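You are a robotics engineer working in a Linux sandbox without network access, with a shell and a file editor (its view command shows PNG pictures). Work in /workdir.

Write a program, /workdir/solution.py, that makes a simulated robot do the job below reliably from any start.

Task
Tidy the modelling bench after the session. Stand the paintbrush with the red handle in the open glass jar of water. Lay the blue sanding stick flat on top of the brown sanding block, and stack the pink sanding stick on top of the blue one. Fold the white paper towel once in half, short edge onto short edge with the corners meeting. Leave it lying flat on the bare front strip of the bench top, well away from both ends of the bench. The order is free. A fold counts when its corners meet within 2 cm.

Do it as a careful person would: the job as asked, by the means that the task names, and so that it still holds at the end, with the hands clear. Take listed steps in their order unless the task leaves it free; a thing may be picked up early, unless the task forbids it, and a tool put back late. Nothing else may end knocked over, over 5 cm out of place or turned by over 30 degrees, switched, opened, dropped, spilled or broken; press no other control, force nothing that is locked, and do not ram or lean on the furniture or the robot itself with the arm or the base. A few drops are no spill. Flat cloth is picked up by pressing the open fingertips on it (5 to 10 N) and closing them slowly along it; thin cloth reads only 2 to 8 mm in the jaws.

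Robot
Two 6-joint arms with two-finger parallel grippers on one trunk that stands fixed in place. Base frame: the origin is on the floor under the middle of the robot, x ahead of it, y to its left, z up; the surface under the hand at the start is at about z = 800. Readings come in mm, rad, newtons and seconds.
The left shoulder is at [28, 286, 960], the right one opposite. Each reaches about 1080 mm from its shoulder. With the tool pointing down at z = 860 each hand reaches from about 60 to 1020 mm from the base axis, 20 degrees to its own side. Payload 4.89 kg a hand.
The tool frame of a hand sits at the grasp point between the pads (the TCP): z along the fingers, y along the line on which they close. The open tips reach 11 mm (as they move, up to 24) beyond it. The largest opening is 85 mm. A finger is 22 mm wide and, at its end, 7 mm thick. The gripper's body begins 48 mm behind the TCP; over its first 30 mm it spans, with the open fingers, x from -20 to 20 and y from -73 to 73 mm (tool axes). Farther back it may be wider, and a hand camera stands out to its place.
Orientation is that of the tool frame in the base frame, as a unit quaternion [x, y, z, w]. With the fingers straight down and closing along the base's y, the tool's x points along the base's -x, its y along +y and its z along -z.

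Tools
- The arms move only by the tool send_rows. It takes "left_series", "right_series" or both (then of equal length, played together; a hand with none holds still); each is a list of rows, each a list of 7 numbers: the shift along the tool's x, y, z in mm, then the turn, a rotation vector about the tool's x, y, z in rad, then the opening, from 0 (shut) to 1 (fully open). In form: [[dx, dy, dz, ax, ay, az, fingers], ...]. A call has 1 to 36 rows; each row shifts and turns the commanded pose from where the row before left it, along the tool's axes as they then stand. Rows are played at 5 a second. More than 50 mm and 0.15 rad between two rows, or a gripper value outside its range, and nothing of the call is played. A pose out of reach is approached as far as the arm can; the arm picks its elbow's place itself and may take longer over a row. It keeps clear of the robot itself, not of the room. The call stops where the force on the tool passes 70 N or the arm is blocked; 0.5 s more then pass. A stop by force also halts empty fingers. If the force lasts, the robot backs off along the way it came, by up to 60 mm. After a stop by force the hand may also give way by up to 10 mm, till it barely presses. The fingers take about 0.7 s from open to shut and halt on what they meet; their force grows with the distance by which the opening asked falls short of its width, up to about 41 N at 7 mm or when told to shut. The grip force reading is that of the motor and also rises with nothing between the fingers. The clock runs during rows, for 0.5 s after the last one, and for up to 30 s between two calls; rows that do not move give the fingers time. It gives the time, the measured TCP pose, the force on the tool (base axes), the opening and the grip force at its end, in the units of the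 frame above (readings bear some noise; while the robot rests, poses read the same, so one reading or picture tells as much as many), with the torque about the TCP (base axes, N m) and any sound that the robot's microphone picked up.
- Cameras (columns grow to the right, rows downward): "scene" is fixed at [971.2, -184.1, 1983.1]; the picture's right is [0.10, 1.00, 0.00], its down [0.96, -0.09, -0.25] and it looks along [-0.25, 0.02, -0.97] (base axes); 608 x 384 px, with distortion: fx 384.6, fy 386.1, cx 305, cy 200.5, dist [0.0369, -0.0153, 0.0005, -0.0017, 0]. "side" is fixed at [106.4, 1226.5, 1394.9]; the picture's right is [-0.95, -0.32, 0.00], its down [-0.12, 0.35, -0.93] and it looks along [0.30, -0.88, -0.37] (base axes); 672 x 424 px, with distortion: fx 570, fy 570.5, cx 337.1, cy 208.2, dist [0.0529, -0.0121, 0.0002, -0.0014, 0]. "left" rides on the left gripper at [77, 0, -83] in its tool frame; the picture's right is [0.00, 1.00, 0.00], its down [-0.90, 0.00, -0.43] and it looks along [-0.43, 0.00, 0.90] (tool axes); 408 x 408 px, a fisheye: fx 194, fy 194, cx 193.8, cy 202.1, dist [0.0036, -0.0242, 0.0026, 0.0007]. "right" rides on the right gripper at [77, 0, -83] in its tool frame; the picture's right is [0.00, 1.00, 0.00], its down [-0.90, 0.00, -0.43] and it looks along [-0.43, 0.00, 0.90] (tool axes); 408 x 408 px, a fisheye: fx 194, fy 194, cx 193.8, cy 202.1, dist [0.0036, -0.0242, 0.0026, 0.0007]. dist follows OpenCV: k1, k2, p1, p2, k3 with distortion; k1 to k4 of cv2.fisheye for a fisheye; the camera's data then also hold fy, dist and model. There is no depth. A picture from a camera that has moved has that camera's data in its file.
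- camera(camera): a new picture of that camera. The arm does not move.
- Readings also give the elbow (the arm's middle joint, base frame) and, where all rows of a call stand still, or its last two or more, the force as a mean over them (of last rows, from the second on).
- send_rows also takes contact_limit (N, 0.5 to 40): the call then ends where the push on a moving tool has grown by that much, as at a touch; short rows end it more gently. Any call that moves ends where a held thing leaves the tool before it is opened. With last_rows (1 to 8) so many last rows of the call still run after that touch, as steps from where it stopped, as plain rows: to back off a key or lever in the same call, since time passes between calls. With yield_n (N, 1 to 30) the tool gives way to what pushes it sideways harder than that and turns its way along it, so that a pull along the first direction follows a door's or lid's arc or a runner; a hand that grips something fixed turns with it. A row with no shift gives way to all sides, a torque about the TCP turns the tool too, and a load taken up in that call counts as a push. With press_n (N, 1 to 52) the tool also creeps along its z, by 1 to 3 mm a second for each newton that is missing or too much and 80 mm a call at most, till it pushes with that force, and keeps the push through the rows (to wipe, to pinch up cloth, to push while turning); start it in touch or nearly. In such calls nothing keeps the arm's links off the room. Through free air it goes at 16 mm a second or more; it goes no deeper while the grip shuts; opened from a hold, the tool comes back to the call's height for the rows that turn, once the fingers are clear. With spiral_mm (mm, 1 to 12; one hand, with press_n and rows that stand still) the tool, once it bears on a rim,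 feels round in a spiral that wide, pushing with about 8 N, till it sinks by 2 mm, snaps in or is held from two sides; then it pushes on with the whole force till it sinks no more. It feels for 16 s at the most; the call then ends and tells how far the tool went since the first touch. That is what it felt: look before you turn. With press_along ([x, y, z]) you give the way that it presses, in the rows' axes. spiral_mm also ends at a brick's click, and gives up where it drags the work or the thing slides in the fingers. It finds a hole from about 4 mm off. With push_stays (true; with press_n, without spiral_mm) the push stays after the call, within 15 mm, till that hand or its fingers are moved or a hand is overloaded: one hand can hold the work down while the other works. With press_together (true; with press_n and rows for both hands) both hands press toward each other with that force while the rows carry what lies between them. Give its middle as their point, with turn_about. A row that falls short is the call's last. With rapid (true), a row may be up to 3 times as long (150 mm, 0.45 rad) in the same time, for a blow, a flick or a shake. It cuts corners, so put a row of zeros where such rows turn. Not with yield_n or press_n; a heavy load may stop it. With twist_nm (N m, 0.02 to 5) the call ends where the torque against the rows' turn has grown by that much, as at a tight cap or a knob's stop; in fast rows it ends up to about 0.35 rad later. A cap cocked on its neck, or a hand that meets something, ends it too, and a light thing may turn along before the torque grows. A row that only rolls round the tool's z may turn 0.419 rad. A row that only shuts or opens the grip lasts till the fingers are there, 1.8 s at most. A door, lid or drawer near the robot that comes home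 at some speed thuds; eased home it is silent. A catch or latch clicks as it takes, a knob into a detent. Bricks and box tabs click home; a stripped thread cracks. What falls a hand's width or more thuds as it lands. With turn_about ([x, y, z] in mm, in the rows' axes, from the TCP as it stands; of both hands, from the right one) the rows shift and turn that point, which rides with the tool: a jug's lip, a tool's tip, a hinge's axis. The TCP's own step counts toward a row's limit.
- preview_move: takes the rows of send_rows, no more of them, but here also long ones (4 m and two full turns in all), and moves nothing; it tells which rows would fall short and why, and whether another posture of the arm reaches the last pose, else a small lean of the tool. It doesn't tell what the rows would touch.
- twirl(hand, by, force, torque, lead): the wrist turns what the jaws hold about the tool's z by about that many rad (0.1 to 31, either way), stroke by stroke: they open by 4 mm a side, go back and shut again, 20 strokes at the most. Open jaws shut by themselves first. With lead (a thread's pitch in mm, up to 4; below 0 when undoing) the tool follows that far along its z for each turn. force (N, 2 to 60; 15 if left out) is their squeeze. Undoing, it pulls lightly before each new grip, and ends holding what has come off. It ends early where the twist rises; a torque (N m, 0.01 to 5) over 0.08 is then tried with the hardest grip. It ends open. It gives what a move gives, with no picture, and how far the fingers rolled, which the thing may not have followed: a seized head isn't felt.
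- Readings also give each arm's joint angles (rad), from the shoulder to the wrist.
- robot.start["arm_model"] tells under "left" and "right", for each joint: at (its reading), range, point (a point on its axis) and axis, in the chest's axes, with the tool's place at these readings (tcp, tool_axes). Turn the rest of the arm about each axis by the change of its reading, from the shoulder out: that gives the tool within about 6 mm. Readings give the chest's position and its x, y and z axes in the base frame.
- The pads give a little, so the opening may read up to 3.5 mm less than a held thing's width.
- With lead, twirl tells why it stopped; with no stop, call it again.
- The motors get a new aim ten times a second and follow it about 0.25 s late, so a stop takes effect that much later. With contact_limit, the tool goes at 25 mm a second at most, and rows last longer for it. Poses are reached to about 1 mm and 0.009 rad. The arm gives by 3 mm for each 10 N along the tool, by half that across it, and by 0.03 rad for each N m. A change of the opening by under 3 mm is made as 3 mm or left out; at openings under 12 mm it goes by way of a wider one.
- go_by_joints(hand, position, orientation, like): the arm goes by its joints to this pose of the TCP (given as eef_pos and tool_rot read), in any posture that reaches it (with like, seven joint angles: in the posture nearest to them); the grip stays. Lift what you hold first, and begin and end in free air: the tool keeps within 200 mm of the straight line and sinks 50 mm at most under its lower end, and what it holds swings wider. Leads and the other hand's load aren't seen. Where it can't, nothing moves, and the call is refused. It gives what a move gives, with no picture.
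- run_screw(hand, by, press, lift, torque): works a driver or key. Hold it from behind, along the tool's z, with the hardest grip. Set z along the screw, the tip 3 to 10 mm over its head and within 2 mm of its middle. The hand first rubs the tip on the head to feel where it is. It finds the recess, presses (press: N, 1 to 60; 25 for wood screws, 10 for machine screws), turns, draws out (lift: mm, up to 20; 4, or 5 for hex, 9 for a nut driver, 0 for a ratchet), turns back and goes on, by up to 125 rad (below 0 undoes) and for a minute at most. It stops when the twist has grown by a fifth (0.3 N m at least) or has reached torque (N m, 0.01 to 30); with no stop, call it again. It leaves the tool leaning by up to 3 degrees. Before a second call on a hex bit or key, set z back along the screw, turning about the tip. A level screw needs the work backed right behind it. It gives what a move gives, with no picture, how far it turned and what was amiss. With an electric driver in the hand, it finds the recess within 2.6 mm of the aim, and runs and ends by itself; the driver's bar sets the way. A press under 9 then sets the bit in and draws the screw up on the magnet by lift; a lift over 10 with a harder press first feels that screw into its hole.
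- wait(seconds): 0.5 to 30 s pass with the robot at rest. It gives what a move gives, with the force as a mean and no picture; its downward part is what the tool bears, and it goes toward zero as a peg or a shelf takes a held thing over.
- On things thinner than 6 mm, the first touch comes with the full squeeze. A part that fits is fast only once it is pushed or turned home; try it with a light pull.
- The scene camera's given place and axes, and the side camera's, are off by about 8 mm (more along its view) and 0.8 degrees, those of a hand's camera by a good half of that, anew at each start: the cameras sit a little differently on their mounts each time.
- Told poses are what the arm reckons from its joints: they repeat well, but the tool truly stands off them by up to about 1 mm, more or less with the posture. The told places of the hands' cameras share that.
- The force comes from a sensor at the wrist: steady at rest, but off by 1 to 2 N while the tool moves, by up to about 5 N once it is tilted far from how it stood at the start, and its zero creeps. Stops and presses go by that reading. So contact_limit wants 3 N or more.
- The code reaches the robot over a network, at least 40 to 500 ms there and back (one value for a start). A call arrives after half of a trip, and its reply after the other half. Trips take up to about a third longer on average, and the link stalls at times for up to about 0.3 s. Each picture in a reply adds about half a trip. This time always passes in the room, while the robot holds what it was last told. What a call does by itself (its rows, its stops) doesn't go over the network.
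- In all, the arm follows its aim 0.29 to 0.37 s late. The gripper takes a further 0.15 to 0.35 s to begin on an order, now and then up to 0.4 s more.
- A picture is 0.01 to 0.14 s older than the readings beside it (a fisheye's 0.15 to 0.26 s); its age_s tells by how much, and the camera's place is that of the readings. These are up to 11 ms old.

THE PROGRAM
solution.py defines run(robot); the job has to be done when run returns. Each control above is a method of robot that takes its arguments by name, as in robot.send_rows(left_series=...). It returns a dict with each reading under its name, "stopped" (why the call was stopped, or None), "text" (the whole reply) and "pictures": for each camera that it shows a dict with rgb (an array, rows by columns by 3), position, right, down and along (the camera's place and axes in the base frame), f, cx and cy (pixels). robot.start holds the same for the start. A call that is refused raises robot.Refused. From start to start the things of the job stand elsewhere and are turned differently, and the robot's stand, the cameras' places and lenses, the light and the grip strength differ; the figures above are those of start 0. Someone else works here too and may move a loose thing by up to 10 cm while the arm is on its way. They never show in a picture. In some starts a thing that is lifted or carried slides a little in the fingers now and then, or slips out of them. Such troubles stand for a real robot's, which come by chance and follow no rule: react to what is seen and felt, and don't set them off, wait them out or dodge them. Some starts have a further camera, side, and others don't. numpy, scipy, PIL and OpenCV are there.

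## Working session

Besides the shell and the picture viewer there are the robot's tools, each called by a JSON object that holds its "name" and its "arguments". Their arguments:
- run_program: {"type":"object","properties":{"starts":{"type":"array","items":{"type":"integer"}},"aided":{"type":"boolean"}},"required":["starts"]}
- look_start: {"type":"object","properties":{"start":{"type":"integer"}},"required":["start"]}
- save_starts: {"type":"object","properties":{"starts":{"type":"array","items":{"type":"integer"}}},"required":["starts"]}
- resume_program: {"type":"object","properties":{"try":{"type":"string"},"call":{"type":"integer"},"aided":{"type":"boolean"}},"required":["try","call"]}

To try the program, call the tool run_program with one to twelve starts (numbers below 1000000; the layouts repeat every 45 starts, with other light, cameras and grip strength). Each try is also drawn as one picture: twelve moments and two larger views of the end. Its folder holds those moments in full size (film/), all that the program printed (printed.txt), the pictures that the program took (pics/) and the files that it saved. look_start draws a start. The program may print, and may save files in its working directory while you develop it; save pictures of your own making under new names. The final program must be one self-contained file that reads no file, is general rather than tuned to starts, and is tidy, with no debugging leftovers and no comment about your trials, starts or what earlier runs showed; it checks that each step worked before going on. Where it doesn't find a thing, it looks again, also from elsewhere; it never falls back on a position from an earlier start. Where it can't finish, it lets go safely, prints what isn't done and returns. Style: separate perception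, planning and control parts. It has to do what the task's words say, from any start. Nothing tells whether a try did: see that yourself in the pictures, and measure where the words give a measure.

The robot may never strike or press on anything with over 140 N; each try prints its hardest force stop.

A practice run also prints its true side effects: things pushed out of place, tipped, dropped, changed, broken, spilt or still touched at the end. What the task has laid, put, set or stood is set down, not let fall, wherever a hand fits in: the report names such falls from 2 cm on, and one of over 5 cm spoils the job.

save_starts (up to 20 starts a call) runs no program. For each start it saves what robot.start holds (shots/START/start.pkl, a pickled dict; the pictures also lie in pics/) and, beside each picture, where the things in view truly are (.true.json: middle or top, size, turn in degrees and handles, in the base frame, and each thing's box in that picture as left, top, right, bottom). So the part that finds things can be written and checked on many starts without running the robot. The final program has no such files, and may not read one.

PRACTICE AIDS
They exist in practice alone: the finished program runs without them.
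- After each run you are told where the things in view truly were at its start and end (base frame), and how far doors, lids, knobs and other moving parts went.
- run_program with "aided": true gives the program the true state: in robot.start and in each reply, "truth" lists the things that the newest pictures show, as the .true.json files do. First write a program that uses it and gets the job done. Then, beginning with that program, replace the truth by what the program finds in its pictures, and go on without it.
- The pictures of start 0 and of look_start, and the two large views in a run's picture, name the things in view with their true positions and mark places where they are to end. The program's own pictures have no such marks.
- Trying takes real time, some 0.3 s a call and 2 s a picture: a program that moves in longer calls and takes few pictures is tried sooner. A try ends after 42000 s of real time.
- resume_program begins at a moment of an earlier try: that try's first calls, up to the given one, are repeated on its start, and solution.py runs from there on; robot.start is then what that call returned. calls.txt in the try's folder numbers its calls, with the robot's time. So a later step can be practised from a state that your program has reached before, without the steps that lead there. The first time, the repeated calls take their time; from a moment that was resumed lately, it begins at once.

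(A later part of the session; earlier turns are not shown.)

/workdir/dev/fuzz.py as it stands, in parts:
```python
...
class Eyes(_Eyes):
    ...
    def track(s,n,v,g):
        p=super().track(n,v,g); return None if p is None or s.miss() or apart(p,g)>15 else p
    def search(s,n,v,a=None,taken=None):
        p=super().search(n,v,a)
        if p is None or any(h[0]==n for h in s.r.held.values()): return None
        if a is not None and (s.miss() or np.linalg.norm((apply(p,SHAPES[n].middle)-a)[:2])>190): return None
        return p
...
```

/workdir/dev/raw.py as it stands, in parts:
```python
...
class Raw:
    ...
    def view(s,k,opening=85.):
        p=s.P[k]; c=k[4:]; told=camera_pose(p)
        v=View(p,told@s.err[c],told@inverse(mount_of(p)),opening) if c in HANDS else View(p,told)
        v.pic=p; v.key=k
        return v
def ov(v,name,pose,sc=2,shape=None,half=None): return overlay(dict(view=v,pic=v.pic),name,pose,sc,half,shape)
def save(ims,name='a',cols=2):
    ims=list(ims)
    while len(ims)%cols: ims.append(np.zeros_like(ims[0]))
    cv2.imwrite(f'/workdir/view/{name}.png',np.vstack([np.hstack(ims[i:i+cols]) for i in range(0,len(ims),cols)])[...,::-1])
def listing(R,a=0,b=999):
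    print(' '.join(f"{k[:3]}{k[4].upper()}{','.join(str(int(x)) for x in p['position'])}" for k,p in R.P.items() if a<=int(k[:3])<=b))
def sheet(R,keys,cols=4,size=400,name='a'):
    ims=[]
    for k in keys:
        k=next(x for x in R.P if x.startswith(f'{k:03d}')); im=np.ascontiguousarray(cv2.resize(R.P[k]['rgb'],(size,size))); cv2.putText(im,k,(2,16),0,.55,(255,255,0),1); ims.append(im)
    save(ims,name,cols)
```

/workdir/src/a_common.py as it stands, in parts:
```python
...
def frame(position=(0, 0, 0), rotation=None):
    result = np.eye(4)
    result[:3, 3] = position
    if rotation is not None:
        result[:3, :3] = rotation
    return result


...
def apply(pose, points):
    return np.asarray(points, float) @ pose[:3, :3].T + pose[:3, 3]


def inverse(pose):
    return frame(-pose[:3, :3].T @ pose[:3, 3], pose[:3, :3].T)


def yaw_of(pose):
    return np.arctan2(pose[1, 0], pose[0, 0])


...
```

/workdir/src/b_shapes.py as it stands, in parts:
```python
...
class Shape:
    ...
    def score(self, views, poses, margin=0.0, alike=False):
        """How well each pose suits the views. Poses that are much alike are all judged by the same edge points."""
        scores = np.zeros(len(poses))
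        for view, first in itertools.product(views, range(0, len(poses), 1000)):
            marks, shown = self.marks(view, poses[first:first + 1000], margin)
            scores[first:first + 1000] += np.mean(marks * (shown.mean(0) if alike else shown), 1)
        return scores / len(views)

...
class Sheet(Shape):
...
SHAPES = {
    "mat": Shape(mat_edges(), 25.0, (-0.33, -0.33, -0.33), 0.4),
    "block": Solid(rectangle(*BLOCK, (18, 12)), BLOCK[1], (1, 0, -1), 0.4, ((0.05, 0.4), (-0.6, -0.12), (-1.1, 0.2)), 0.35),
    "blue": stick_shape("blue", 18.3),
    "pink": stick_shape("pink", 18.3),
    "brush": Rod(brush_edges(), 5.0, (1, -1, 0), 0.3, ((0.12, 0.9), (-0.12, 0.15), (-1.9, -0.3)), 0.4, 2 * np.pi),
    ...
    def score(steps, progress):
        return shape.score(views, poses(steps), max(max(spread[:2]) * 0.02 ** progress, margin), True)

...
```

```bash
cd /workdir; sed -n 860,1270p solution.py
```

```text
PINCH_AIM = level_frame(-2.0, 0, 0, 0.017)
FOLD_RETREAT = (30.0, 0.0, 22.0)


def towel_grips(crease, height, opening=0.0, lean=0.0):
    """Each hand's pose with its fingertips above the frame crease, closing along its x, the camera outward."""
    poses = {}
    for hand, side in zip(HANDS, (1, -1)):
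        axes = turn((0, lean, 0)) @ tool_axes(side * np.pi / 2)
        poses[hand] = crease @ tool_at((0, side * (TOWEL[1] / 2 - PINCH_INSET), height), axes, opening)
    return poses


def fold_paths(place, hang):
    """Each hand's path that lays the towel, its halves hanging this far, down as a folded sheet around place.

    The ends are first dragged lightly over the bench until both trail, or one of them might roll under.
    """
    profile = (-185, -170, -35, 44), (hang + 12, hang + 1, hang - 16, 8)
    xs = np.interp(PATH_SHARES, (0, 1), (profile[0][0], profile[0][-1]))
    grips = [towel_grips(place @ frame((x, 0, 0)), np.interp(x, *profile), lean=0.7 * share) for x, share in zip(xs, PATH_SHARES)]
    return {hand: np.array([grip[hand] for grip in grips]) for hand in HANDS}


class Planner:
    """Chooses grasps, places and routes that the arms can reach and that keep clear of the room."""

    def __init__(self, start):
        chest = np.array(start["chest position"])
        self.arms = {hand: Arm(hand, start["arm_model"][hand], chest) for hand in HANDS}
        self.bench = None
        self.jar = None
        self.brush_in_jar = False
        self.variety = 0.0  # grows with each setback, so that the same choices are not made again
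        self.random = np.random.default_rng(0)

    def varied(self, costs):
        return costs + self.random.random(np.shape(costs)[-1]) * self.variety

    def home(self, hand):
        """Where a hand waits, clear of the other arm's work."""
        side = self.arms[hand].side
        return frame((400, side * 520, BENCH_Z + 270), tool_axes(np.pi + side * 0.3))

    # ---- room to move

    def can_follow(self, hand, track):
        """Whether the arm reaches the end of a track without having to wind its wrist round."""
        joints, slack, _ = self.arms[hand].solve(track)
        return slack[-1] > 0.025 and np.abs(np.diff(joints[:, 5])).max(initial=0) < 1.0

    def clearance(self, hand, poses, opening, load=None, other=None):
        """For each pose, how far arm and load stay from the room and from the other arm; far below zero out of reach."""
        poses = np.asarray(poses)
        arm = self.arms[hand]
        reached = arm.solve(poses)[1] > 0.01
        result = np.outer(np.where(reached, 1, -1), (1000.0, 1000.0))
        if not reached.any():
            return result
        wrist, forearm, rest = arm.spheres(poses[reached], opening)
        bulky = wrist[:, wrist[0, :, 3] > 12]
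        if load is not None:
            wrist = np.concatenate([wrist, placed_spheres(poses[reached], load)], 1)
        moving = np.concatenate([wrist, forearm], 1)
        result[reached, 0] = np.minimum.reduce([(self.room_distance(moving[..., :3]) - moving[..., 3]).min(1),
                                                (bulky[..., 2] - bulky[..., 3]).min(1) - BENCH_Z + 10, sphere_gap(wrist, rest)])
        if other is not None:
            others = other[reached] if other.ndim == 3 else other[None]
            their_arm = np.concatenate(self.arms[other_hand(hand)].spheres(others, FULL_OPENING), 1)
            result[reached, 1] = sphere_gap(moving[:, moving[0, :, 3] > 9], their_arm[:, their_arm[0, :, 3] > 12]) - 10
        return result

    def room_distance(self, points):
        distances = [box_distance(points, box) for box in STAND]
        if self.bench is not None:
            on_bench = apply(inverse(self.bench), points)
            distances += [box_distance(on_bench, box) for box in KEEP_OUT]
        if self.jar is not None:
            off = points - self.jar[:3, 3]
            beside = np.linalg.norm(off[..., :2], axis=-1)
            # The jar's place is known better than the furniture's, so it needs less margin.
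            distances.append(np.hypot(np.maximum(beside - JAR_RADIUS, 0), np.maximum(off[..., 2] - JAR_HEIGHT, 0)) + 6)
            if self.brush_in_jar:
                distances.append(np.hypot(np.maximum(beside - 90, 0), np.maximum(off[..., 2] - BRUSH_LENGTH, 0)))
        return np.minimum.reduce(distances)

    def penalty(self, hand, poses, opening):
        """For each pose, a cost of working there: nothing where there is room, endless where there is none."""
        poses = np.asarray(poses)
        flat = poses.reshape(-1, 4, 4)
        gap = self.clearance(hand, flat, opening, other=self.home(other_hand(hand))).min(1)
        joints, slack, _ = self.arms[hand].solve(flat)
        cost = np.maximum(0, 30 - gap) / 10 + np.maximum(0, 0.2 - slack) * 6 + np.maximum(0, 0.65 - joints[:, 2]) * 5
        return np.where((gap < 10) | (slack < 0.05) | (joints[:, 2] < 0.38), np.inf, cost).reshape(poses.shape[:-2])

    def visit_penalty(self, hand, poses, opening):
        """The penalty for coming down to each pose from above."""
        above = np.array(poses)
        above[..., 2, 3] += 75
        return np.maximum(self.penalty(hand, poses, opening), self.penalty(hand, above, opening))

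    def routes(self, starts, goals, opening, load=None):
        """Moves, each with the rows of one hand or both, that take the hands to their goals."""
        if len(goals) == 2:
            together = {hand: self.route(hand, starts[hand], goals[hand], opening) for hand in HANDS}
            rows = np.arange(max(map(len, together.values())))
            left, right = (track[np.minimum(rows, len(track) - 1)] for track in together.values())
            if self.clearance("left", left, opening, other=right)[:, 1].min() > TIGHTEST:
                return [together]
        for order in itertools.permutations(goals):
            poses, moves = dict(starts), []
            try:
                for hand in order:
                    moves.append({hand: self.route(hand, poses[hand], goals[hand], opening, load, poses[other_hand(hand)])})
                    poses[hand] = goals[hand]
                return moves
            except NoWay:
                continue
        raise NoWay("there is no free way for the " + " and the ".join(goals) + " hand")

    def route(self, hand, start, goal, opening, load=None, other=None):
        """The rows from start to goal: up to a safe height, across, and down."""
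        step = 45.0 if load is None else 35.0
        at_start, at_goal = self.clearance(hand, [start, goal], opening, load, other)
        needed = np.clip(np.minimum(at_start, np.maximum(at_goal, TIGHTEST)), -100, 15) - 3
        for across in self.crossings(hand, start, goal, opening, load):
            spin = self.arms[hand].solve(across)[0][:, 5]
            if np.abs(np.diff(spin)).max() > 1.0:
                continue
            legs = [blend(start, across[0]), across, blend(across[-1], goal)]
            if all(np.all(self.clearance(hand, leg, opening, load, other) >= needed) for leg in legs):
                moving = [leg for leg in legs if np.abs(leg - leg[0]).max() > 1e-3] or legs[:1]
                return np.concatenate([in_rows(leg, step) for leg in moving])
        raise NoWay(f"no free way for the {hand} hand")

    def crossings(self, hand, start, goal, opening, load):
        """Paths from above start to above goal, the best first. A load goes low over the bare strip if it can."""
        low_points = np.array([(0, 0, tip_reach(opening), 0)] if load is None else load)

        def lifted(path, extra, may_go_low=False):
            points = placed_spheres(path, low_points)[..., :3]
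            floor = self.carrying_height(points) if may_go_low else SAFE_HEIGHT
            height = path[:, 2, 3] + np.maximum(BENCH_Z + floor + extra - points[..., 2], 0).max(1)
            height = ndimage.uniform_filter1d(ndimage.maximum_filter1d(height, 5, mode="nearest"), 5, mode="nearest")
            return np.array([raised(pose, z - pose[2, 3]) for pose, z in zip(path, height)])

        def lane(x):
            return [np.r_[x, end[1:3, 3]] for end in (start, goal)]

        windings = (0, 1, -1)
        if load is not None and abs(start[1, 3] - goal[1, 3]) > 120:
            for x, winding in itertools.product((50, 0, 100), windings):
                yield lifted(blend(start, goal, lane(self.bench[0, 3] + x), winding), 0, True)
        for extra in (0, 55, 125):
            for winding in windings:
                yield lifted(blend(start, goal, (), winding), extra, load is not None)
            yield lifted(self.arms[hand].swing(start, goal), extra)
            for x, winding in itertools.product((480, 580), windings):
                yield lifted(blend(start, goal, lane(x), winding), extra)

    def carrying_height(self, points):
        """How high above the bench these points of a load have to be."""
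        on_bench = apply(inverse(self.bench), points)
        heights = np.where(on_bench[..., 0] < STRIP_HALF[0] + 20, 35.0, 62.0)
        # The jar gets a wide berth, since someone may have moved it.
        near_jar = self.jar is None or np.linalg.norm((points - self.jar[:3, 3])[..., :2], axis=-1) < 170
        return np.where(near_jar, SAFE_HEIGHT, heights)

    def viewpoint(self, hand, point, height, yaw=np.pi, earlier=()):
        """A pose from which the hand's camera looks down on point, its fingers out of the way, apart from earlier poses."""
        outward = unit((point - self.arms[hand].base) * (1, 1, 0))
        costs, poses = [], []
        swings = np.arange(-6, 6) * np.pi / 6
        for swing, lean, out, up in itertools.product(swings, (0, 0.25, 0.5), (0, -60, 60, -120, 120, -200), (0, 60)):
            camera_side = turn(UP * (yaw + swing))[:, 0]
            tip = np.r_[point[:2], BENCH_Z + height + up] + outward * out - camera_side * 25
            poses.append(tool_at(tip, tool_axes(yaw + swing, np.sign(camera_side @ outward) * lean)))
            baseline = min([90] + [apart(poses[-1] @ frame(CAMERA), pose @ frame(CAMERA)) for pose in earlier])
            costs.append(abs(swing) * 0.5 + lean * 2 + (abs(out) + up) / 60 + (90 - baseline) / 20)
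        costs = self.varied(costs + self.penalty(hand, poses, FULL_OPENING))
        if not np.isfinite(costs.min()):
            raise NoWay(f"no place for the {hand} hand to look from")
        return poses[costs.argmin()]

    # ---- errands: taking a thing from where it lies to where it belongs

    def errand(self, handling, thing, others, finish, relays):
        """(hand, approach, grasp, relay): the best way to take thing so that the errand can be finished.

        finish(hand, grasps) gives the cost of finishing with each grasp. Where it is better to lay the
        thing down first, on one of the (cost, frame) relays, and to take it anew, relay is that frame.
        """
        def by_hand(cost):
            return np.array([cost(hand) for hand in HANDS])

        def taking(place):
            return by_hand(lambda hand: self.visit_penalty(hand, place @ handling.approaches, handling.opening)) + handling.costs

        take = self.varied(taking(thing) + handling.crowding(thing, others))
        onward = by_hand(lambda hand: finish(hand, handling.grasps))
        best, chosen = take + onward, None
        for cost, relay in sorted(relays, key=lambda option: option[0]):
            if take.min() + RELAY_COST + cost + (onward + handling.costs).min() >= best.min():
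                break
            lay = by_hand(lambda hand: self.visit_penalty(hand, relay @ handling.grasps, handling.opening))
            total = take + lay + RELAY_COST + cost + (taking(relay) + onward).min()
            if total.min() < best.min():
                best, chosen = total, relay
        if not np.isfinite(best.min()):
            raise NoWay("no hand can take it there")
        hand, index = np.unravel_index(best.argmin(), best.shape)
        return HANDS[hand], handling.approaches[index], handling.grasps[index], chosen

    def relays(self, handling, side, others):
        """(cost, frame) of free places on the front strip, on this side (1: left), to lay a thing down."""
        places = []
        middle = frame(-handling.spine.mean(0) * (1, 0, 0) - UP * handling.floor)
        for x, y, yaw in itertools.product((0, 50, -50), (170, 230, 290, 360), np.arange(8) * np.pi / 4):
            place = self.bench @ level_frame(x, 50 + side * y, 0, yaw) @ middle
            spine = apply(place, handling.spine)
            free = np.linalg.norm(spine[:, None, :2] - others[:, :2], axis=-1).min(initial=99) > 45
            if free and np.abs(apply(inverse(self.bench), spine)[:, 0]).max() < STRIP_HALF[0] - 8:
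                places.append((abs(x) / 200 + (y - 170) / 200, place))
        return places

    def best_place(self, hand, handling, grasps, places):
        """For each grasp, the least cost of laying the thing on one of the (cost, frame) places, and that frame."""
        if not places:
            raise NoWay("there is no free place to lay it down")
        frames = np.array([place for _, place in places])
        costs = self.visit_penalty(hand, frames[None] @ np.asarray(grasps)[:, None], handling.opening)
        costs = costs + [cost for cost, _ in places]
        return costs.min(1), frames[costs.argmin(1)]

    def beside(self, hand, goal, width, load):
        """A pose above goal and a little aside, from where the camera sees a thing of this width past the held stick."""
        back = -unit(goal[:3, 0] * (1, 1, 0))
        poses = [shifted(goal, goal[:3, 1] * side * (width / 2 + 32) + back * away + UP * 55)
                 for away in (35, 0) for side in (1, -1)]
        poses.append(raised(goal, 70))
        tightness = np.maximum(0, 8 - self.clearance(hand, poses, STICK[1], load).min(1)) / 3
        return poses[self.varied(self.penalty(hand, poses, STICK[1]) + tightness + (0, 0, 1, 1, 9)).argmin()]

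    def fold_place(self, towel, others):
        """The frame on the front strip where the towel is best laid down folded: near, free and in both arms' reach."""
        costs, places = [], []
        for x, y in itertools.product((25, 10, -5), np.arange(-150, 151, 25)):
            place = level_frame(self.bench[0, 3] + x, y, BENCH_Z)
            covered = np.all(np.abs(apply(inverse(place), others) + (60, 0, 0)) < (140, TOWEL[1] / 2 + 15, 99), 1).any()
            reach = max(self.penalty(hand, [*path[::10], shifted(path[-1], FOLD_RETREAT)], 0.0).max()
                        for hand, path in fold_paths(place, 115).items())
            costs.append(reach + (25 - x) / 30 + abs(y - towel[1, 3]) / 150 + 10 * covered)
            places.append(place)
        if not np.isfinite(min(costs)):
            raise NoWay("there is no room to lay the towel down")
        return places[np.argmin(costs)]

    def dip_heading(self, hand, grasps):
        """For each grasp, the least cost of standing the brush in the jar, and the side to do it from."""
        towards_base = self.arms[hand].base - self.jar[:3, 3]
        swings = np.arange(-8, 8) * np.pi / 8
        headings = np.arctan2(towards_base[1], towards_base[0]) + swings
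        distinct, index = np.unique(grasps, axis=0, return_inverse=True)
        stages = np.array([[brush_in_jar(self.jar, heading, *DIP_STAGES[k]) for k in (0, -1)] for heading in headings])
        costs = self.penalty(hand, stages[None] @ distinct[:, None, None], BRUSH_HANDLING.opening).max(2)
        costs = self.varied(costs + np.abs(swings) * 0.3 + 3.0 * (hand == "left"))
        return costs.min(1)[index.ravel()], headings[costs.argmin(1)][index.ravel()]


# ======================================================================================
# 4. Control
# ======================================================================================

class Hands:
    """Moves the arms along tracks of tool frames and works the grippers."""

    def __init__(self, robot, planner):
        self.robot, self.planner = robot, planner
        self.state = robot.start
        self.asked = {hand: min(self.width(hand), FULL_OPENING) for hand in HANDS}

    def pose(self, hand):
        return tool_pose(self.state, hand)

    def width(self, hand):
        return self.state[hand + "_grip_width"]

    def play(self, tracks, openings=None, **options):
        """Plays a track for each given hand, together, while the openings change evenly. Tells why it stopped."""
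        count = max(len(track) for track in tracks.values())
        grips = {hand: np.linspace(self.asked[hand], (openings or {}).get(hand, self.asked[hand]), count + 1)[1:]
                 for hand in tracks}
        for first in range(0, count, 36):
            rows = {hand + "_series": [] for hand in tracks}
            for hand, track in tracks.items():
                before = self.pose(hand)
                for index in range(first, min(first + 36, count)):
                    after = track[min(index, len(track) - 1)]
                    self.asked[hand] = grips[hand][index]
                    rows[hand + "_series"].append(row_between(before, after, self.asked[hand]))
                    before = after
            try:
                self.state = self.robot.send_rows(**rows, **options)
            except self.robot.Refused as refusal:
                raise Trouble(f"a move was refused: {refusal}") from refusal
            if self.state["stopped"]:
                return self.state["stopped"]
        return None

    def follow(self, tracks, openings=None):
        """Plays tracks through free air and makes sure that the hands have arrived."""
        stopped = self.play(tracks, openings)
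        if stopped:
            raise Trouble(stopped)
        for hand, track in tracks.items():
            self.check_arrival(hand, track[-1], 8)

    def check_arrival(self, hand, goal, tolerance):
        if np.linalg.norm(self.pose(hand)[:3, 3] - goal[:3, 3]) > tolerance:
            raise Trouble(f"the {hand} hand fell short")

    def straight(self, hand, goal, step):
        track = glide(self.pose(hand), goal, step)
        if not self.planner.can_follow(hand, track):
            raise NoWay(f"the {hand} hand cannot go straight there")
        return track

    def line(self, goals, step=25.0, opening=None):
        """Straight moves of one hand or both."""
        self.follow({hand: self.straight(hand, goal, step) for hand, goal in goals.items()},
                    None if opening is None else dict.fromkeys(goals, opening))

    def travel(self, goals, opening=None, load=None):
        """Takes hands to far poses over the things on the bench; load is what a single hand carries."""
        widest = max([opening or 0.0] + [self.width(hand) for hand in goals])
        for tracks in self.planner.routes({hand: self.pose(hand) for hand in HANDS}, goals, widest, load):
            self.follow(tracks, None if opening is None else dict.fromkeys(tracks, opening))

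    def make_room(self, hand):
        """Sends the other hand home; this one goes too if it is in the way."""
        other = other_hand(hand)
        if apart(self.pose(other), self.planner.home(other)) > 30:
            try:
                self.travel({other: self.planner.home(other)})
            except NoWay:
                self.travel({each: self.planner.home(each) for each in HANDS})

    def grip(self, hands, opening, rows=1):
        self.follow({hand: [self.pose(hand)] * rows for hand in hands}, dict.fromkeys(hands, opening))

    def pinch(self):
        """Both hands press their open fingertips on the cloth under them and shut them slowly; tells whether both hold it."""
        for rows, opening in ((8, PINCH_OPENING), (12, 0.0)):
            tracks = {hand: [self.pose(hand) @ frame((0.025 * row * (opening == 0), 0, 0)) for row in range(1, rows + 1)]
                      for hand in HANDS}
            stopped = self.play(tracks, dict.fromkeys(HANDS, opening), press_n=8.0)
            if stopped:
                raise Trouble(stopped)
        return self.hold_cloth()

    def hold_cloth(self):
        return all(0.5 < self.width(hand) < 12 for hand in HANDS)

    def feel(self, hand, goal, force=3.5, step=2.5):
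        """Goes slowly towards goal until the hand touches something; tells whether it did."""
        stopped = self.play({hand: self.straight(hand, goal, step)}, contact_limit=force)
        if stopped and "as much as was asked" not in stopped:
            raise Trouble(stopped)
        if not stopped:
            self.check_arrival(hand, goal, 4)
        return bool(stopped)

    def feel_down(self, hand, depth, force=3.5):
        return self.feel(hand, raised(self.pose(hand), -depth), force)

    def withdraw(self, hand, opening):
        """Draws an empty hand out backwards from what it has let go, and lifts it."""
        with suppress(NoWay):
            self.line({hand: backed_off(self.pose(hand), 45)}, step=15)
        self.line({hand: raised(self.pose(hand), 45)}, opening=opening)


def row_between(before, after, opening):
    step = inverse(before) @ after
    return [*map(float, step[:3, 3]), *map(float, Rotation.from_matrix(step[:3, :3]).as_rotvec()),
            float(np.clip(opening / FULL_OPENING, 0, 1))]


# ======================================================================================
# 5. The job
# ======================================================================================

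THINGS = {"brush": "red brush", "jar": "jar", "towel": "paper towel",
          "block": "sanding block", "blue": "blue sanding stick", "pink": "pink sanding stick"}
LOOKOUTS = [(0, y, 0) for y in range(-540, 600, 215)] + [(290, y, 0) for y in range(-330, 400, 180)]  # in the bench's frame
STACK = ("block", "blue", "pink")
HOVER = 42.0  # below this height over a grasp, the fingers feel their way down
ATTEMPTS = 12


class Job:
    """Each step returns True once it has seen that its part of the job is done, and works on it otherwise."""

    def __init__(self, robot):
        self.planner = Planner(robot.start)
        self.hands = Hands(robot, self.planner)
        self.eyes = Eyes(robot)
        self.first_views = [self.eyes.view(camera, picture, robot.start) for camera, picture in robot.start["pictures"].items()]
        self.seen = {}        # the things' frames, as long as they can be trusted
        self.last_seen = {}   # where to begin looking for a thing again
        self.touched = set()  # things that a setback may have moved
```

```bash
cd /workdir; sed -n 1270,1671p solution.py
```

```text
        self.touched = set()  # things that a setback may have moved
        self.snags = []       # points at which the fingers have come down on something
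        self.holding = None   # hand, thing and grasp
        self.fold_place = None
        self.setbacks = 0

    # ---- knowing where things are

    def look(self, *cameras):
        return [self.eyes.look(camera, self.hands.state) for camera in cameras]

    def note(self, name, pose):
        if pose is None:
            self.forget([name])
            return
        if name == "towel" and pose[0, 0] < 0:
            pose = pose @ level_frame(0, 0, 0, np.pi)  # its x is to point away from the robot
        self.seen[name], self.last_seen[name] = pose, apply(pose, SHAPES[name].middle)
        if name == "jar":
            self.planner.jar = pose
        if name == "brush":
            self.planner.brush_in_jar = stands(pose)

    def forget(self, names):
        for name in names:
            self.seen.pop(name, None)

    def survey(self):
        """Finds the bench, calibrates the hands' cameras on the mat and looks for all things."""
        planner, hands, eyes = self.planner, self.hands, self.eyes
        if self.setbacks:
            ahead = 450 + 50 * (self.setbacks % 3)
            hands.travel({hand: frame((ahead, y, BENCH_Z + 330), tool_axes(np.pi, 0.3)) for hand, y in zip(HANDS, (250, -250))})
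            self.first_views = self.look("scene", *HANDS)
        planner.bench = eyes.rough_bench(self.first_views)
        if planner.bench is None:
            raise Trouble("the cutting mat is not in view")
        views = {hand: [] for hand in HANDS}
        for swing, x, height in ((0.2, 190, 230), (2.1, 160, 160), (-1.7, 160, 160)):
            hands.travel({hand: tool_at(apply(planner.bench, (x, MAT_ON_BENCH[1] + side * 180, height)),
                                        tool_axes(np.pi - side * swing))
                          for hand, side in zip(HANDS, (1, -1))}, FULL_OPENING)
            for hand in HANDS:
                views[hand] += self.look(hand)
        eyes.calibrate(views, planner.bench)
        planner.bench = eyes.bench
        hands.travel({hand: planner.viewpoint(hand, apply(planner.bench, (0, y, 0)), 250) for hand, y in zip(HANDS, (380, -330))})
        views = views["left"] + views["right"] + self.look(*HANDS)
        for name in THINGS:
            # From afar, the brush's red handle can pass for the pink stick.
            handle = self.seen["brush"] @ BRUSH_HANDLE if name == "pink" and "brush" in self.seen else None
            self.note(name, eyes.search(name, views, taken=handle))
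        with suppress(Lost):
            self.where("jar")  # no hand may go low before this obstacle is known
        return True

    def inspect(self, point):
        """Two views of a place, from the hand that holds something or else from the one on its side."""
        hand = self.holding[0] if self.holding else "left" if point[1] > self.planner.bench[1, 3] + 60 else "right"
        self.hands.make_room(hand)
        views = []
        for swing in (0.8, -0.8):
            goal = self.planner.viewpoint(hand, point, 170, np.pi + swing, [view.tool for view in views])
            if self.holding:
                self.carry(goal)
            else:
                self.hands.travel({hand: goal}, FULL_OPENING)
            views += self.look(hand)
        return views

    def find(self, name, place):
        """Looks for a thing around a place; the parts of the stack are looked for together."""
        views = self.inspect(place)
        if name == "brush":
            self.note(name, self.eyes.brush(views, place, self.planner.jar))
            return
        for each in STACK if name in STACK else [name]:
            if each not in self.seen:
                self.note(each, self.eyes.search(each, views, place))

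    def where(self, name):
        """A thing's frame. If it is not known, the thing is looked for: where it was last, then all over the bench."""
        places = list(apply(self.planner.bench, LOOKOUTS))
        if name in self.last_seen:
            last = self.last_seen[name]
            places = [last, *sorted(places, key=lambda place: np.linalg.norm(place - last)), last + (-50, 0, 0)]
        for place in places:
            if name in self.seen:
                break
            with suppress(NoWay):
                self.find(name, place)
        if name not in self.seen:
            raise Lost(f"the {THINGS[name]} cannot be found")
        return self.seen[name]

    def confirm(self, name, views):
        """Refines a thing's frame from close by; it must be where it was thought to be."""
        before = self.seen[name]
        pose = self.eyes.track(name, views, before)
        self.note(name, pose)
        if pose is None or shift_between(before, pose) > 24:
            self.touched.add(name)
            raise Trouble(f"the {THINGS[name]} is not where it was")
        return pose

    def others(self, name):
        """Points that cover all that is known to lie on the bench, but for this thing."""
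        poses = self.seen if self.fold_place is None else {"towel": self.fold_place, **self.seen}
        tops = [top_points(other, pose) for other, pose in poses.items() if other != name]
        return np.concatenate([*tops, *self.snags, np.zeros((0, 3))])

    def relays(self, name):
        return self.planner.relays(HANDLINGS[name], -1 if name == "brush" else 1, self.others(name))

    # ---- taking up and laying down

    def take(self, name, finish, relays):
        """Picks a thing up so that finish can be done. Returns the hand, or None if it only got as far as a relay."""
        handling, hands = HANDLINGS[name], self.hands
        hand, approach, grasp, relay = self.planner.errand(handling, self.where(name), self.others(name), finish, relays)
        self.touched.add(name)
        hands.make_room(hand)
        hands.travel({hand: raised(self.seen[name] @ approach, 75)}, handling.opening + 20)
        hands.line({hand: raised(self.confirm(name, self.look(hand)) @ approach, HOVER)}, opening=handling.opening)
        thing = self.confirm(name, self.look(hand))
        self.reach_down(hand, handling, thing @ approach)
        hands.grip([hand], handling.squeeze, 3)
        if not self.grips(hand, name):
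            raise Trouble(f"the fingers missed the {THINGS[name]}")
        self.holding = hand, name, shifted(grasp, UP * (inverse(thing) @ hands.pose(hand) - approach)[2, 3])
        self.forget([name])
        hands.line({hand: raised(hands.pose(hand), 30)}, step=12)
        self.check_grasp()
        if relay is None:
            return hand
        self.lay_down(relay)
        return None

    def reach_down(self, hand, handling, goal):
        """Brings the open fingers to goal; its height is taken from a touch on what the thing lies on."""
        hands = self.hands
        # Shutting, the fingertips swing forward, so they have to begin this much above the touch.
        rise = (tip_reach(handling.opening) - tip_reach(handling.width)) * goal[2, 2] + handling.spare
        hands.line({hand: raised(goal, HOVER - 3)})
        touched = hands.feel(hand, raised(goal, -rise - 4), step=3.5)
        error = hands.pose(hand)[2, 3] + rise - goal[2, 3]
        if error > 5:
            self.snags.append(apply(hands.pose(hand), handling.fingertips[:, :3]))
            raise Trouble("a finger came down on something")
        hands.line({hand: raised(hands.pose(hand), rise - (0 if touched else error))})

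    def grips(self, hand, name):
        handling = HANDLINGS[name]
        return handling.squeeze + 0.8 < self.hands.width(hand) < handling.width + 4

    def check_grasp(self, view=None):
        """Makes sure that the thing is still in the fingers, and returns how it lies there now."""
        hand, name, grasp = self.holding
        grasp = self.eyes.held(name, view or self.look(hand)[0], grasp) if self.grips(hand, name) else None
        if grasp is None:
            raise Trouble(f"the {THINGS[name]} is not safely in the fingers")
        self.holding = hand, name, grasp
        return grasp

    def carry(self, goal):
        hand, name, grasp = self.holding
        self.hands.travel({hand: goal}, load=HANDLINGS[name].load(grasp))

    def lay_down(self, place):
        self.carry(raised(place @ self.holding[2], 25))
        self.check_grasp()
        self.release(place)

    def release(self, place):
        """Lowers the held thing until it bears on place, lets go and looks how it lies."""
        hands, (hand, name, grasp) = self.hands, self.holding
        goal = place @ grasp
        hands.line({hand: raised(goal, 14)}, step=10)
        if not hands.feel(hand, raised(goal, -9)):
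            raise Trouble(f"nothing bears the {THINGS[name]}")
        if hands.pose(hand)[2, 3] > goal[2, 3] + 3:
            # It has touched with one end only; a firmer push turns it flat in the fingers.
            hands.feel(hand, raised(goal, -1), 6.0)
        hands.grip([hand], HANDLINGS[name].width + 15)
        self.holding = None
        self.last_seen[name] = place[:3, 3]
        hands.line({hand: raised(hands.pose(hand), 70)}, opening=60)
        self.note(name, self.eyes.track(name, self.look(hand), place))

    def move_aside(self, name):
        """Lays a thing on a free place of the front strip."""
        relays = self.relays(name)

        def finish(hand, grasps):
            return self.planner.best_place(hand, HANDLINGS[name], grasps, relays)

        hand = self.take(name, lambda hand, grasps: finish(hand, grasps)[0], [])
        self.lay_down(finish(hand, [self.holding[2]])[1][0])

    # ---- the sticks

    def stack_sticks(self):
        block, pink = self.where("block"), self.where("pink")
        if "blue" not in self.seen and rests_on(pink, block, BLOCK[2] + STICK[2], 35, 20):
            return True  # only the blue stick, hidden under it, can hold the pink one at this height
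        blue = self.where("blue")
        if rests_on(blue, block, BLOCK[2], 22, 14):
            if stacked(pink, blue):
                return True
            if self.stack("pink", "blue", places_on_stick):
                self.forget(STACK)  # the finished stack is judged by a new look
        elif apart(pink, block) < 110 or apart(pink, blue) < 60 and pink[2, 3] > blue[2, 3] + 2:
            self.move_aside("pink")
        else:
            self.stack("blue", "block", places_on_block)
        return False

    def stack(self, name, base, places_on):
        """Takes a stick and lays it on base; tells whether it got as far as that."""
        hands, planner = self.hands, self.planner

        def best_place(hand, grasps, near=None):
            places = [(cost, place) for cost, place in places_on(self.seen[base])
                      if near is None or abs(wrap(yaw_of(place) - yaw_of(near))) < 0.2]
            return planner.best_place(hand, STICK_HANDLING, grasps, places)

        hand = self.take(name, lambda hand, grasps: best_place(hand, grasps)[0], self.relays(name))
        if hand is None:
            return False
        grasp = self.holding[2]
        place = best_place(hand, [grasp])[1][0]
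        self.carry(planner.beside(hand, place @ grasp, SHAPES[base].width, STICK_HANDLING.load(grasp)))
        view, = self.look(hand)
        grasp = self.check_grasp(view)
        self.touched |= {"block", "blue"}
        self.confirm(base, [view])
        place = best_place(hand, [grasp], place)[1][0]
        hands.line({hand: raised(place @ grasp, 25)}, step=20)
        self.check_grasp()
        self.release(place)
        return True

    # ---- the towel

    def fold_towel(self):
        hands, planner = self.hands, self.planner
        if self.fold_place is not None and self.towel_is_folded(self.inspect(self.fold_place[:3, 3])):
            return True
        towel = self.where("towel")
        for name in LONG_THINGS:
            if name in self.seen and np.all(np.abs(apply(inverse(towel), top_points(name, self.seen[name])))
                                            < np.array((*TOWEL[:2], 40)) / 2, 1).any():
                self.move_aside(name)
                return False
        place = planner.fold_place(towel, self.others("towel"))
        self.touched.add("towel")
        hands.travel(towel_grips(towel @ PINCH_AIM, 130), PINCH_OPENING)
        crease = self.confirm("towel", self.look(*HANDS)) @ PINCH_AIM
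        hands.line(towel_grips(crease, 60, PINCH_OPENING))
        if shift_between(crease, self.confirm("towel", self.look(*HANDS)) @ PINCH_AIM) > 5:
            return False
        hands.line(towel_grips(crease, 8, PINCH_OPENING), step=12)
        # Each new pinch gathers more of the towel, so that less of it hangs.
        hang = next((hang for hang in (115, 101, 92) if hands.pinch()), None)
        if hang is None:
            raise Trouble("the fingers get no hold on the towel")
        self.forget(["towel"])
        self.fold_place = place
        self.lay_fold(fold_paths(place, hang))
        hands.line(towel_grips(self.fold_place, 130), step=35, opening=70)
        return self.towel_is_folded(self.look(*HANDS))

    def lay_fold(self, paths):
        """Lifts the pinched towel, lays it down along the paths and draws the fingers off it."""
        hands = self.hands

        def at_height(z):
            return {hand: raised(hands.pose(hand), z - hands.pose(hand)[2, 3]) for hand in HANDS}

        try:
            hands.line(at_height(paths["left"][0][2, 3]), step=17)
            hands.line({hand: path[0] for hand, path in paths.items()}, step=17)
            if not hands.hold_cloth():
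                raise Trouble("a hand has lost its hold on the towel")
            hands.follow({hand: in_rows(path, 8) for hand, path in paths.items()})
        except Trouble:
            hands.line(at_height(BENCH_Z + 40), step=10)
            raise
        hands.grip(HANDS, 14)
        hands.line({hand: shifted(path[-1], FOLD_RETREAT) for hand, path in paths.items()}, step=10)

    def towel_is_folded(self, views):
        return self.eyes.folded_towel(views, self.fold_place) is not None

    # ---- the brush

    def stand_brush(self):
        hands, planner = self.hands, self.planner
        if planner.brush_in_jar and self.brush_stands(self.inspect(planner.jar[:3, 3])):
            return True
        self.where("jar")
        if stands(self.where("brush")):
            return True
        hand = self.take("brush", lambda hand, grasps: planner.dip_heading(hand, grasps)[0], self.relays("brush"))
        if hand is None:
            return False
        heading = planner.dip_heading(hand, [self.holding[2]])[1][0]

        def stage(index):
            return brush_in_jar(planner.jar, heading, *DIP_STAGES[index]) @ self.holding[2]

        self.carry(stage(0))
        self.check_grasp()
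        hands.line({hand: stage(1)})
        view, = self.look(hand)
        self.check_grasp(view)
        self.confirm("jar", [view])
        self.touched.add("jar")
        self.last_seen["brush"] = planner.jar[:3, 3]
        hands.line({hand: stage(1)})
        for index in (2, 3):
            if hands.feel(hand, stage(index), step=5):
                raise Trouble("the brush has met the jar's side")
        if not hands.feel(hand, stage(4)):
            hands.feel_down(hand, 9, 3.0)
        hands.grip([hand], 20, 2)
        self.holding, planner.brush_in_jar = None, True
        hands.withdraw(hand, 70)
        return self.brush_stands(self.look(hand))

    def brush_stands(self, views):
        self.note("brush", self.eyes.standing_brush(views, self.planner.jar))
        return "brush" in self.seen

    # ---- setbacks

    def work(self, step):
        """Repeats a step until it is done; tells whether it is."""
        self.setbacks, self.snags = 0, []
        for _ in range(ATTEMPTS):
            self.touched, self.planner.variety = set(), min(self.setbacks, 4) / 2
            try:
                if step():
                    return True
            except Lost as lost:
                print(lost)
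                return False
            except Trouble as trouble:
                print("Setback:", trouble)
                self.setbacks += 1
                self.recover()
        return False

    def recover(self):
        """Empties the hands, lifts them, and forgets where the things are that may have moved."""
        self.forget(self.touched)
        if self.holding is not None:
            hand, name, _ = self.holding
            self.last_seen[name] = self.hands.pose(hand)[:3, 3]
            for rescue in [self.lay_aside] * 3 + [self.lay_below]:
                if self.holding is not None and self.grips(hand, name):
                    with suppress(Trouble):
                        rescue()
            self.holding = None
        for hand in HANDS:
            with suppress(Trouble):
                if self.hands.width(hand) < 25:
                    self.hands.grip([hand], 35)
                if self.hands.pose(hand)[2, 3] < BENCH_Z + 150:
                    self.hands.withdraw(hand, 60)

    def lay_aside(self):
        hand, name, grasp = self.holding
        with suppress(Lost):
            self.where("jar")
        cost, place = self.planner.best_place(hand, HANDLINGS[name], [grasp], self.relays(name))
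        if np.isfinite(cost[0]):
            self.carry(raised(place[0] @ grasp, 25))
            self.release(place[0])

    def lay_below(self):
        """The last resort: the held thing is lowered until it touches, wherever that is."""
        hand = self.holding[0]
        self.hands.feel(hand, raised(self.hands.pose(hand), BENCH_Z + 15 - self.hands.pose(hand)[2, 3]), step=5)


def run(robot):
    job = Job(robot)
    steps = {"stacking the sanding sticks on the block": job.stack_sticks,
             "folding the paper towel": job.fold_towel,
             "standing the red brush in the jar": job.stand_brush}
    undone = list(steps)
    if job.work(job.survey):
        for step in steps.values():
            job.work(step)
        # Later steps, or someone else, may have disturbed earlier ones: everything is looked at afresh.
        job.forget(THINGS)
        undone = [title for title, step in steps.items() if not job.work(step)]
    for hand in HANDS:
        with suppress(Trouble):
            job.hands.travel({hand: job.planner.home(hand)}, FULL_OPENING)
    print("Not done: " + "; ".join(undone) if undone else "The bench is tidy.")
```

```bash
cd /workdir; cat dev/raw.py; ls runs | tail -14; ls runs/027_start3078 runs/027_start3078/film; ls keep/027_start3078 | head
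```

```text
# loader for tries without a log: views from pics/*.png + .json
from env import *
from t19 import det
def raw_pics(r):
    d=f'/workdir/keep/{r}'
    if not os.path.isdir(d): d=run_dir(r)+'/pics'
    out={}
    for f in sorted(glob.glob(d+'/*.png')):
        b=os.path.basename(f)[:-4]
        if not os.path.exists(f[:-4]+'.json'): continue
        p=json.load(open(f[:-4]+'.json')); p['rgb']=np.ascontiguousarray(cv2.imread(f)[...,::-1]); out[b]=p
    return out
def mount_of(p):
    s=np.array([-0.43,0,0.9]); 
    return frame((77,0,-83),Rotation.from_matrix(np.column_stack([(0,1,0),(-0.9036,0,-0.4284),(-0.4284,0,0.9036)])).as_matrix())
class Raw:
    def __init__(s,r):
        s.r=r; s.P=raw_pics(r); s.err=dict.fromkeys(HANDS,np.eye(4))
        f='/workdir/dev/rawcal.pkl'; C=pickle.load(open(f,'rb')) if os.path.exists(f) else {}
        s.eyes=e=Eyes.__new__(Eyes); e.errors=dict.fromkeys(HANDS,np.eye(4))
        if r not in C:
            H=[k for k in s.P if not k.startswith('000') and k[4:] in HANDS][:6]
            V={h:[s.view(k) for k in H if k[4:]==h] for h in HANDS}
            e.calibrate(V,e.rough_bench([s.view(k) for k in s.P if k.startswith('000')]))
            C[r]=(e.errors,e.bench); pickle.dump(C,open(f,'wb'))
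        e.errors,e.bench=C[r]; s.err=e.errors
    def view(s,k,opening=85.):
        p=s.P[k]; c=k[4:]; told=camera_pose(p)
        v=View(p,told@s.err[c],told@inverse(mount_of(p)),opening) if c in HANDS else View(p,told)
        v.pic=p; v.key=k
        return v
def ov(v,name,pose,sc=2,shape=None,half=None): return overlay(dict(view=v,pic=v.pic),name,pose,sc,half,shape)
def save(ims,name='a',cols=2):
    ims=list(ims)
    while len(ims)%cols: ims.append(np.zeros_like(ims[0]))
    cv2.imwrite(f'/workdir/view/{name}.png',np.vstack([np.hstack(ims[i:i+cols]) for i in range(0,len(ims),cols)])[...,::-1])
def listing(R,a=0,b=999):
    print(' '.join(f"{k[:3]}{k[4].upper()}{','.join(str(int(x)) for x in p['position'])}" for k,p in R.P.items() if a<=int(k[:3])<=b))
def sheet(R,keys,cols=4,size=400,name='a'):
    ims=[]
    for k in keys:
        k=next(x for x in R.P if x.startswith(f'{k:03d}')); im=np.ascontiguousarray(cv2.resize(R.P[k]['rgb'],(size,size))); cv2.putText(im,k,(2,16),0,.55,(255,255,0),1); ims.append(im)
    save(ims,name,cols)
026_start3033
026_start3035
027_start3076
027_start3077
027_start3078
027_start3080
027_start3081
027_start3084
027_start3087
027_start3088
027_start3089
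027_start3090
027_start3091
027_start3092
runs/027_start3078:
calls.txt
film
film.png
pics
printed.txt
solution.py

runs/027_start3078/film:
00_0s.png
01_18s.png
02_55s.png
03_72s.png
04_90s.png
05_117s.png
06_146s.png
07_174s.png
08_205s.png
09_235s.png
10_287s.png
11_338s.png
000_left.json
000_left.png
000_right.json
000_right.png
000_scene.json
000_scene.png
000_side.json
000_side.png
003_left.json
003_left.png
```

```bash
cd /workdir/dev; cat > t70.py <<'E'
from raw import *
R=Raw('027_start3078'); listing(R,60,125)
sheet(R,[int(k[:3]) for k in R.P if 76<=int(k[:3])<=118][:12],cols=4,size=400)
E
python t70.py; sed -n 76,118p ../runs/027_start3078/calls.txt | cut -c1-110
```

```text
065R1015,-173,1033 068R471,170,1004 070R472,171,971 077R473,172,959 080R984,-225,1025 082R990,-182,995 088R989,-182,1042 091R907,-257,1026 093R881,-163,1026 096R991,-182,1043 098R990,-181,1010 105R992,-182,998 107R996,-225,1022 109R1015,-172,993 115R1016,-173,1037 118R906,-255,1025 120R882,-163,1026 122L606,137,1037 123R629,-138,1036
76 174.2 s camera
77 175.7 s send_rows
78 175.9 s camera
79 177.0 s send_rows
80 180.8 s send_rows
81 181.8 s send_rows
82 184.0 s send_rows
83 185.8 s send_rows
84 186.0 s camera
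85 187.8 s send_rows
86 187.9 s camera
87 190.1 s send_rows
88 190.3 s camera
89 191.8 s send_rows
90 194.4 s send_rows
91 195.8 s send_rows
92 197.6 s send_rows
93 197.8 s camera
94 204.8 s send_rows
95 205.0 s camera
96 208.2 s send_rows
97 208.3 s camera
98 214.6 s send_rows
99 214.7 s camera
100 215.0 s camera
101 217.3 s send_rows
102 217.4 s camera
103 217.7 s camera
104 220.2 s send_rows
105 222.6 s send_rows
106 235.2 s send_rows
107 238.0 s send_rows
108 241.6 s send_rows
109 249.6 s send_rows
110 251.0 s send_rows
111 252.4 s send_rows
112 254.4 s send_rows
113 256.8 s send_rows
114 256.9 s camera
115 257.3 s camera
116 261.8 s send_rows
117 269.6 s send_rows
118 269.8 s camera
```

View /workdir/view/a.png

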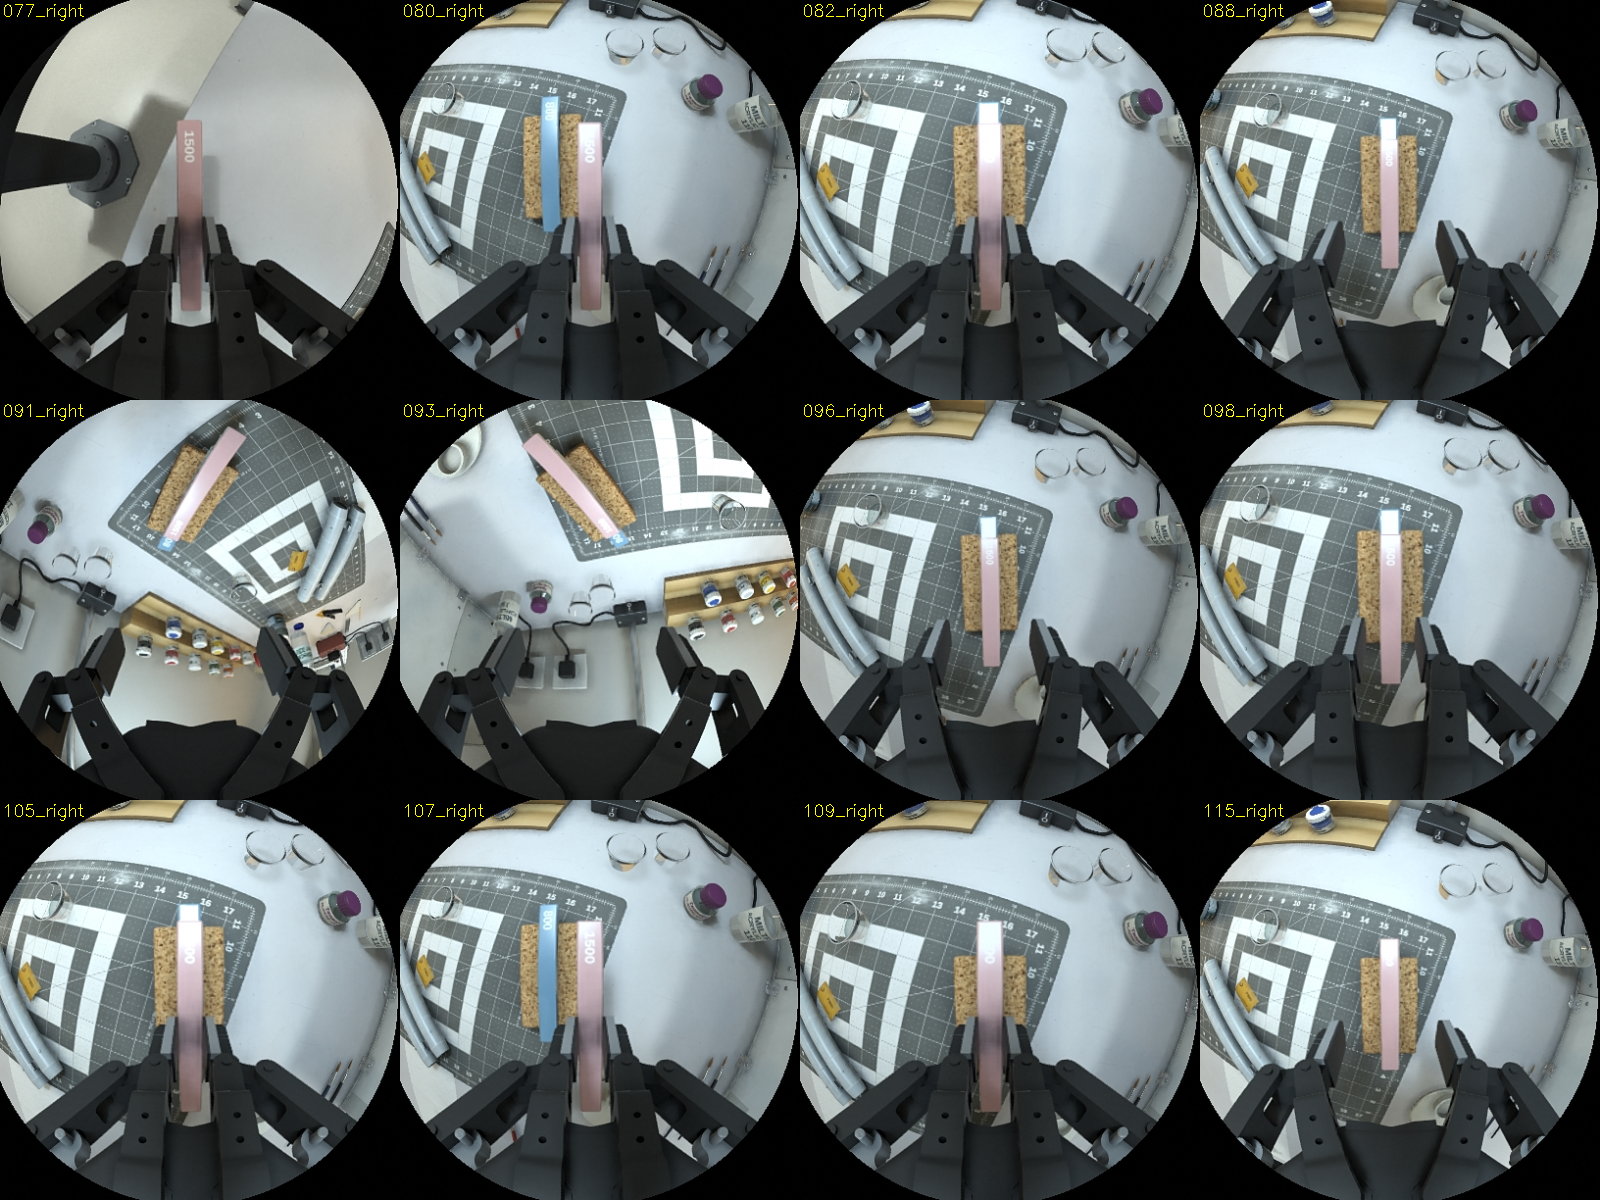

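```bash
cd /workdir/dev; cat > t71.py <<'E'
from raw import *
R=Raw('027_start3078'); e=R.eyes
def mid(n,p): return None if p is None else (np.round(apply(p,SHAPES[n].middle),1), round(yaw_of(p),3))
V=[R.view('091_right'),R.view('093_right')]
pk=e.search('pink',V,np.array([950,-200,830.])); print('pink',mid('pink',pk))
bl=e.search('block',V,np.array([950,-200,830.])); print('block',mid('block',bl))
b2=e.search('blue',V,np.array([950,-200,830.])); print('blue',mid('blue',b2))
v=R.view('107_right',17); b=e.search('blue',[v],np.array([950,-200,830.])); print('blue107',mid('blue',b))
ims=[]
for k,o in (('065_right',60),('080_right',17),('107_right',17)):
    v=R.view(k,o)
    for dx in (0,-10,10):
        p=e.track('blue',[v],b@frame((dx,0,0))); print(k,dx,mid('blue',p), None if p is None else np.round((inverse(b)@p)[:3,3],1))
    p=e.track('blue',[v],b)
    ims.append(ov(v,'blue',p if p is not None else b,2))
listing(R,40,66)
save(ims,cols=3)
E
python t71.py
```

```text
pink (array([ 950.8, -196.1,  848. ]), np.float64(0.324))
block (array([ 972.2, -188.5,  832. ]), np.float64(0.34))
blue (array([ 975.4, -188.4,  840. ]), np.float64(0.36))
blue107 (array([ 976.2, -188.6,  840. ]), np.float64(0.337))
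065_right 0 (array([ 976.5, -187.7,  840. ]), np.float64(0.328)) [0.5 0.8 0. ]
065_right -10 (array([ 963.5, -192.1,  840. ]), np.float64(0.338)) [-13.1   0.9   0. ]
065_right 10 (array([ 976.4, -187.7,  840. ]), np.float64(0.327)) [0.5 0.8 0. ]
080_right 0 (array([ 975.6, -188.2,  840. ]), np.float64(0.336)) [-0.4  0.6  0. ]
080_right -10 (array([ 975.7, -188.2,  840. ]), np.float64(0.336)) [-0.4  0.6  0. ]
080_right 10 (array([ 975.7, -188.2,  840. ]), np.float64(0.335)) [-0.4  0.6  0. ]
107_right 0 (array([ 976.2, -188.6,  840. ]), np.float64(0.338)) [-0. -0.  0.]
107_right -10 (array([ 976.2, -188.6,  840. ]), np.float64(0.337)) [-0.  0.  0.]
107_right 10 (array([ 976.2, -188.6,  840. ]), np.float64(0.337)) [0. 0. 0.]
044R686,169,1003 046R686,170,969 053R685,169,959 057R998,-244,1015 059R1013,-174,986 065R1015,-173,1033
```

```bash
cd /workdir/dev; cat >> t71.py <<'E'
print('---')
ims=[]
for k,o in (('065_right',60),('080_right',17)):
    v=R.view(k,o)
    for dx in (-3,-5,-20,-26):
        p=e.track('blue',[v],b@frame((dx,0,0))); print(k,dx,None if p is None else np.round((inverse(b)@p)[:3,3],1))
    P=np.array([b@frame((dx,0.6,0)) for dx in range(-36,13,3)])
    print(np.round(SHAPES['blue'].score([v],P,0,True),3))
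    ims.append(ov(v,'blue',b@frame((-26,0,0)),2))
save(ims,cols=2)
E
python t71.py | sed -n '/---/,$p'
```

```text
---
065_right -3 [-13.2   0.9   0. ]
065_right -5 [-13.2   0.9   0. ]
065_right -20 [-13.4   0.9   0. ]
065_right -26 [-13.5   0.9   0. ]
[0.535 0.549 0.571 0.618 0.605 0.616 0.634 0.641 0.645 0.635 0.62  0.632
 0.662 0.626 0.584 0.576 0.567]
080_right -3 [-0.4  0.6  0. ]
080_right -5 [-0.4  0.6  0. ]
080_right -20 [-27.2   0.8   0. ]
080_right -26 [-27.2   0.8   0. ]
[0.496 0.509 0.525 0.558 0.539 0.537 0.548 0.521 0.541 0.497 0.508 0.566
 0.625 0.548 0.496 0.495 0.47 ]
```

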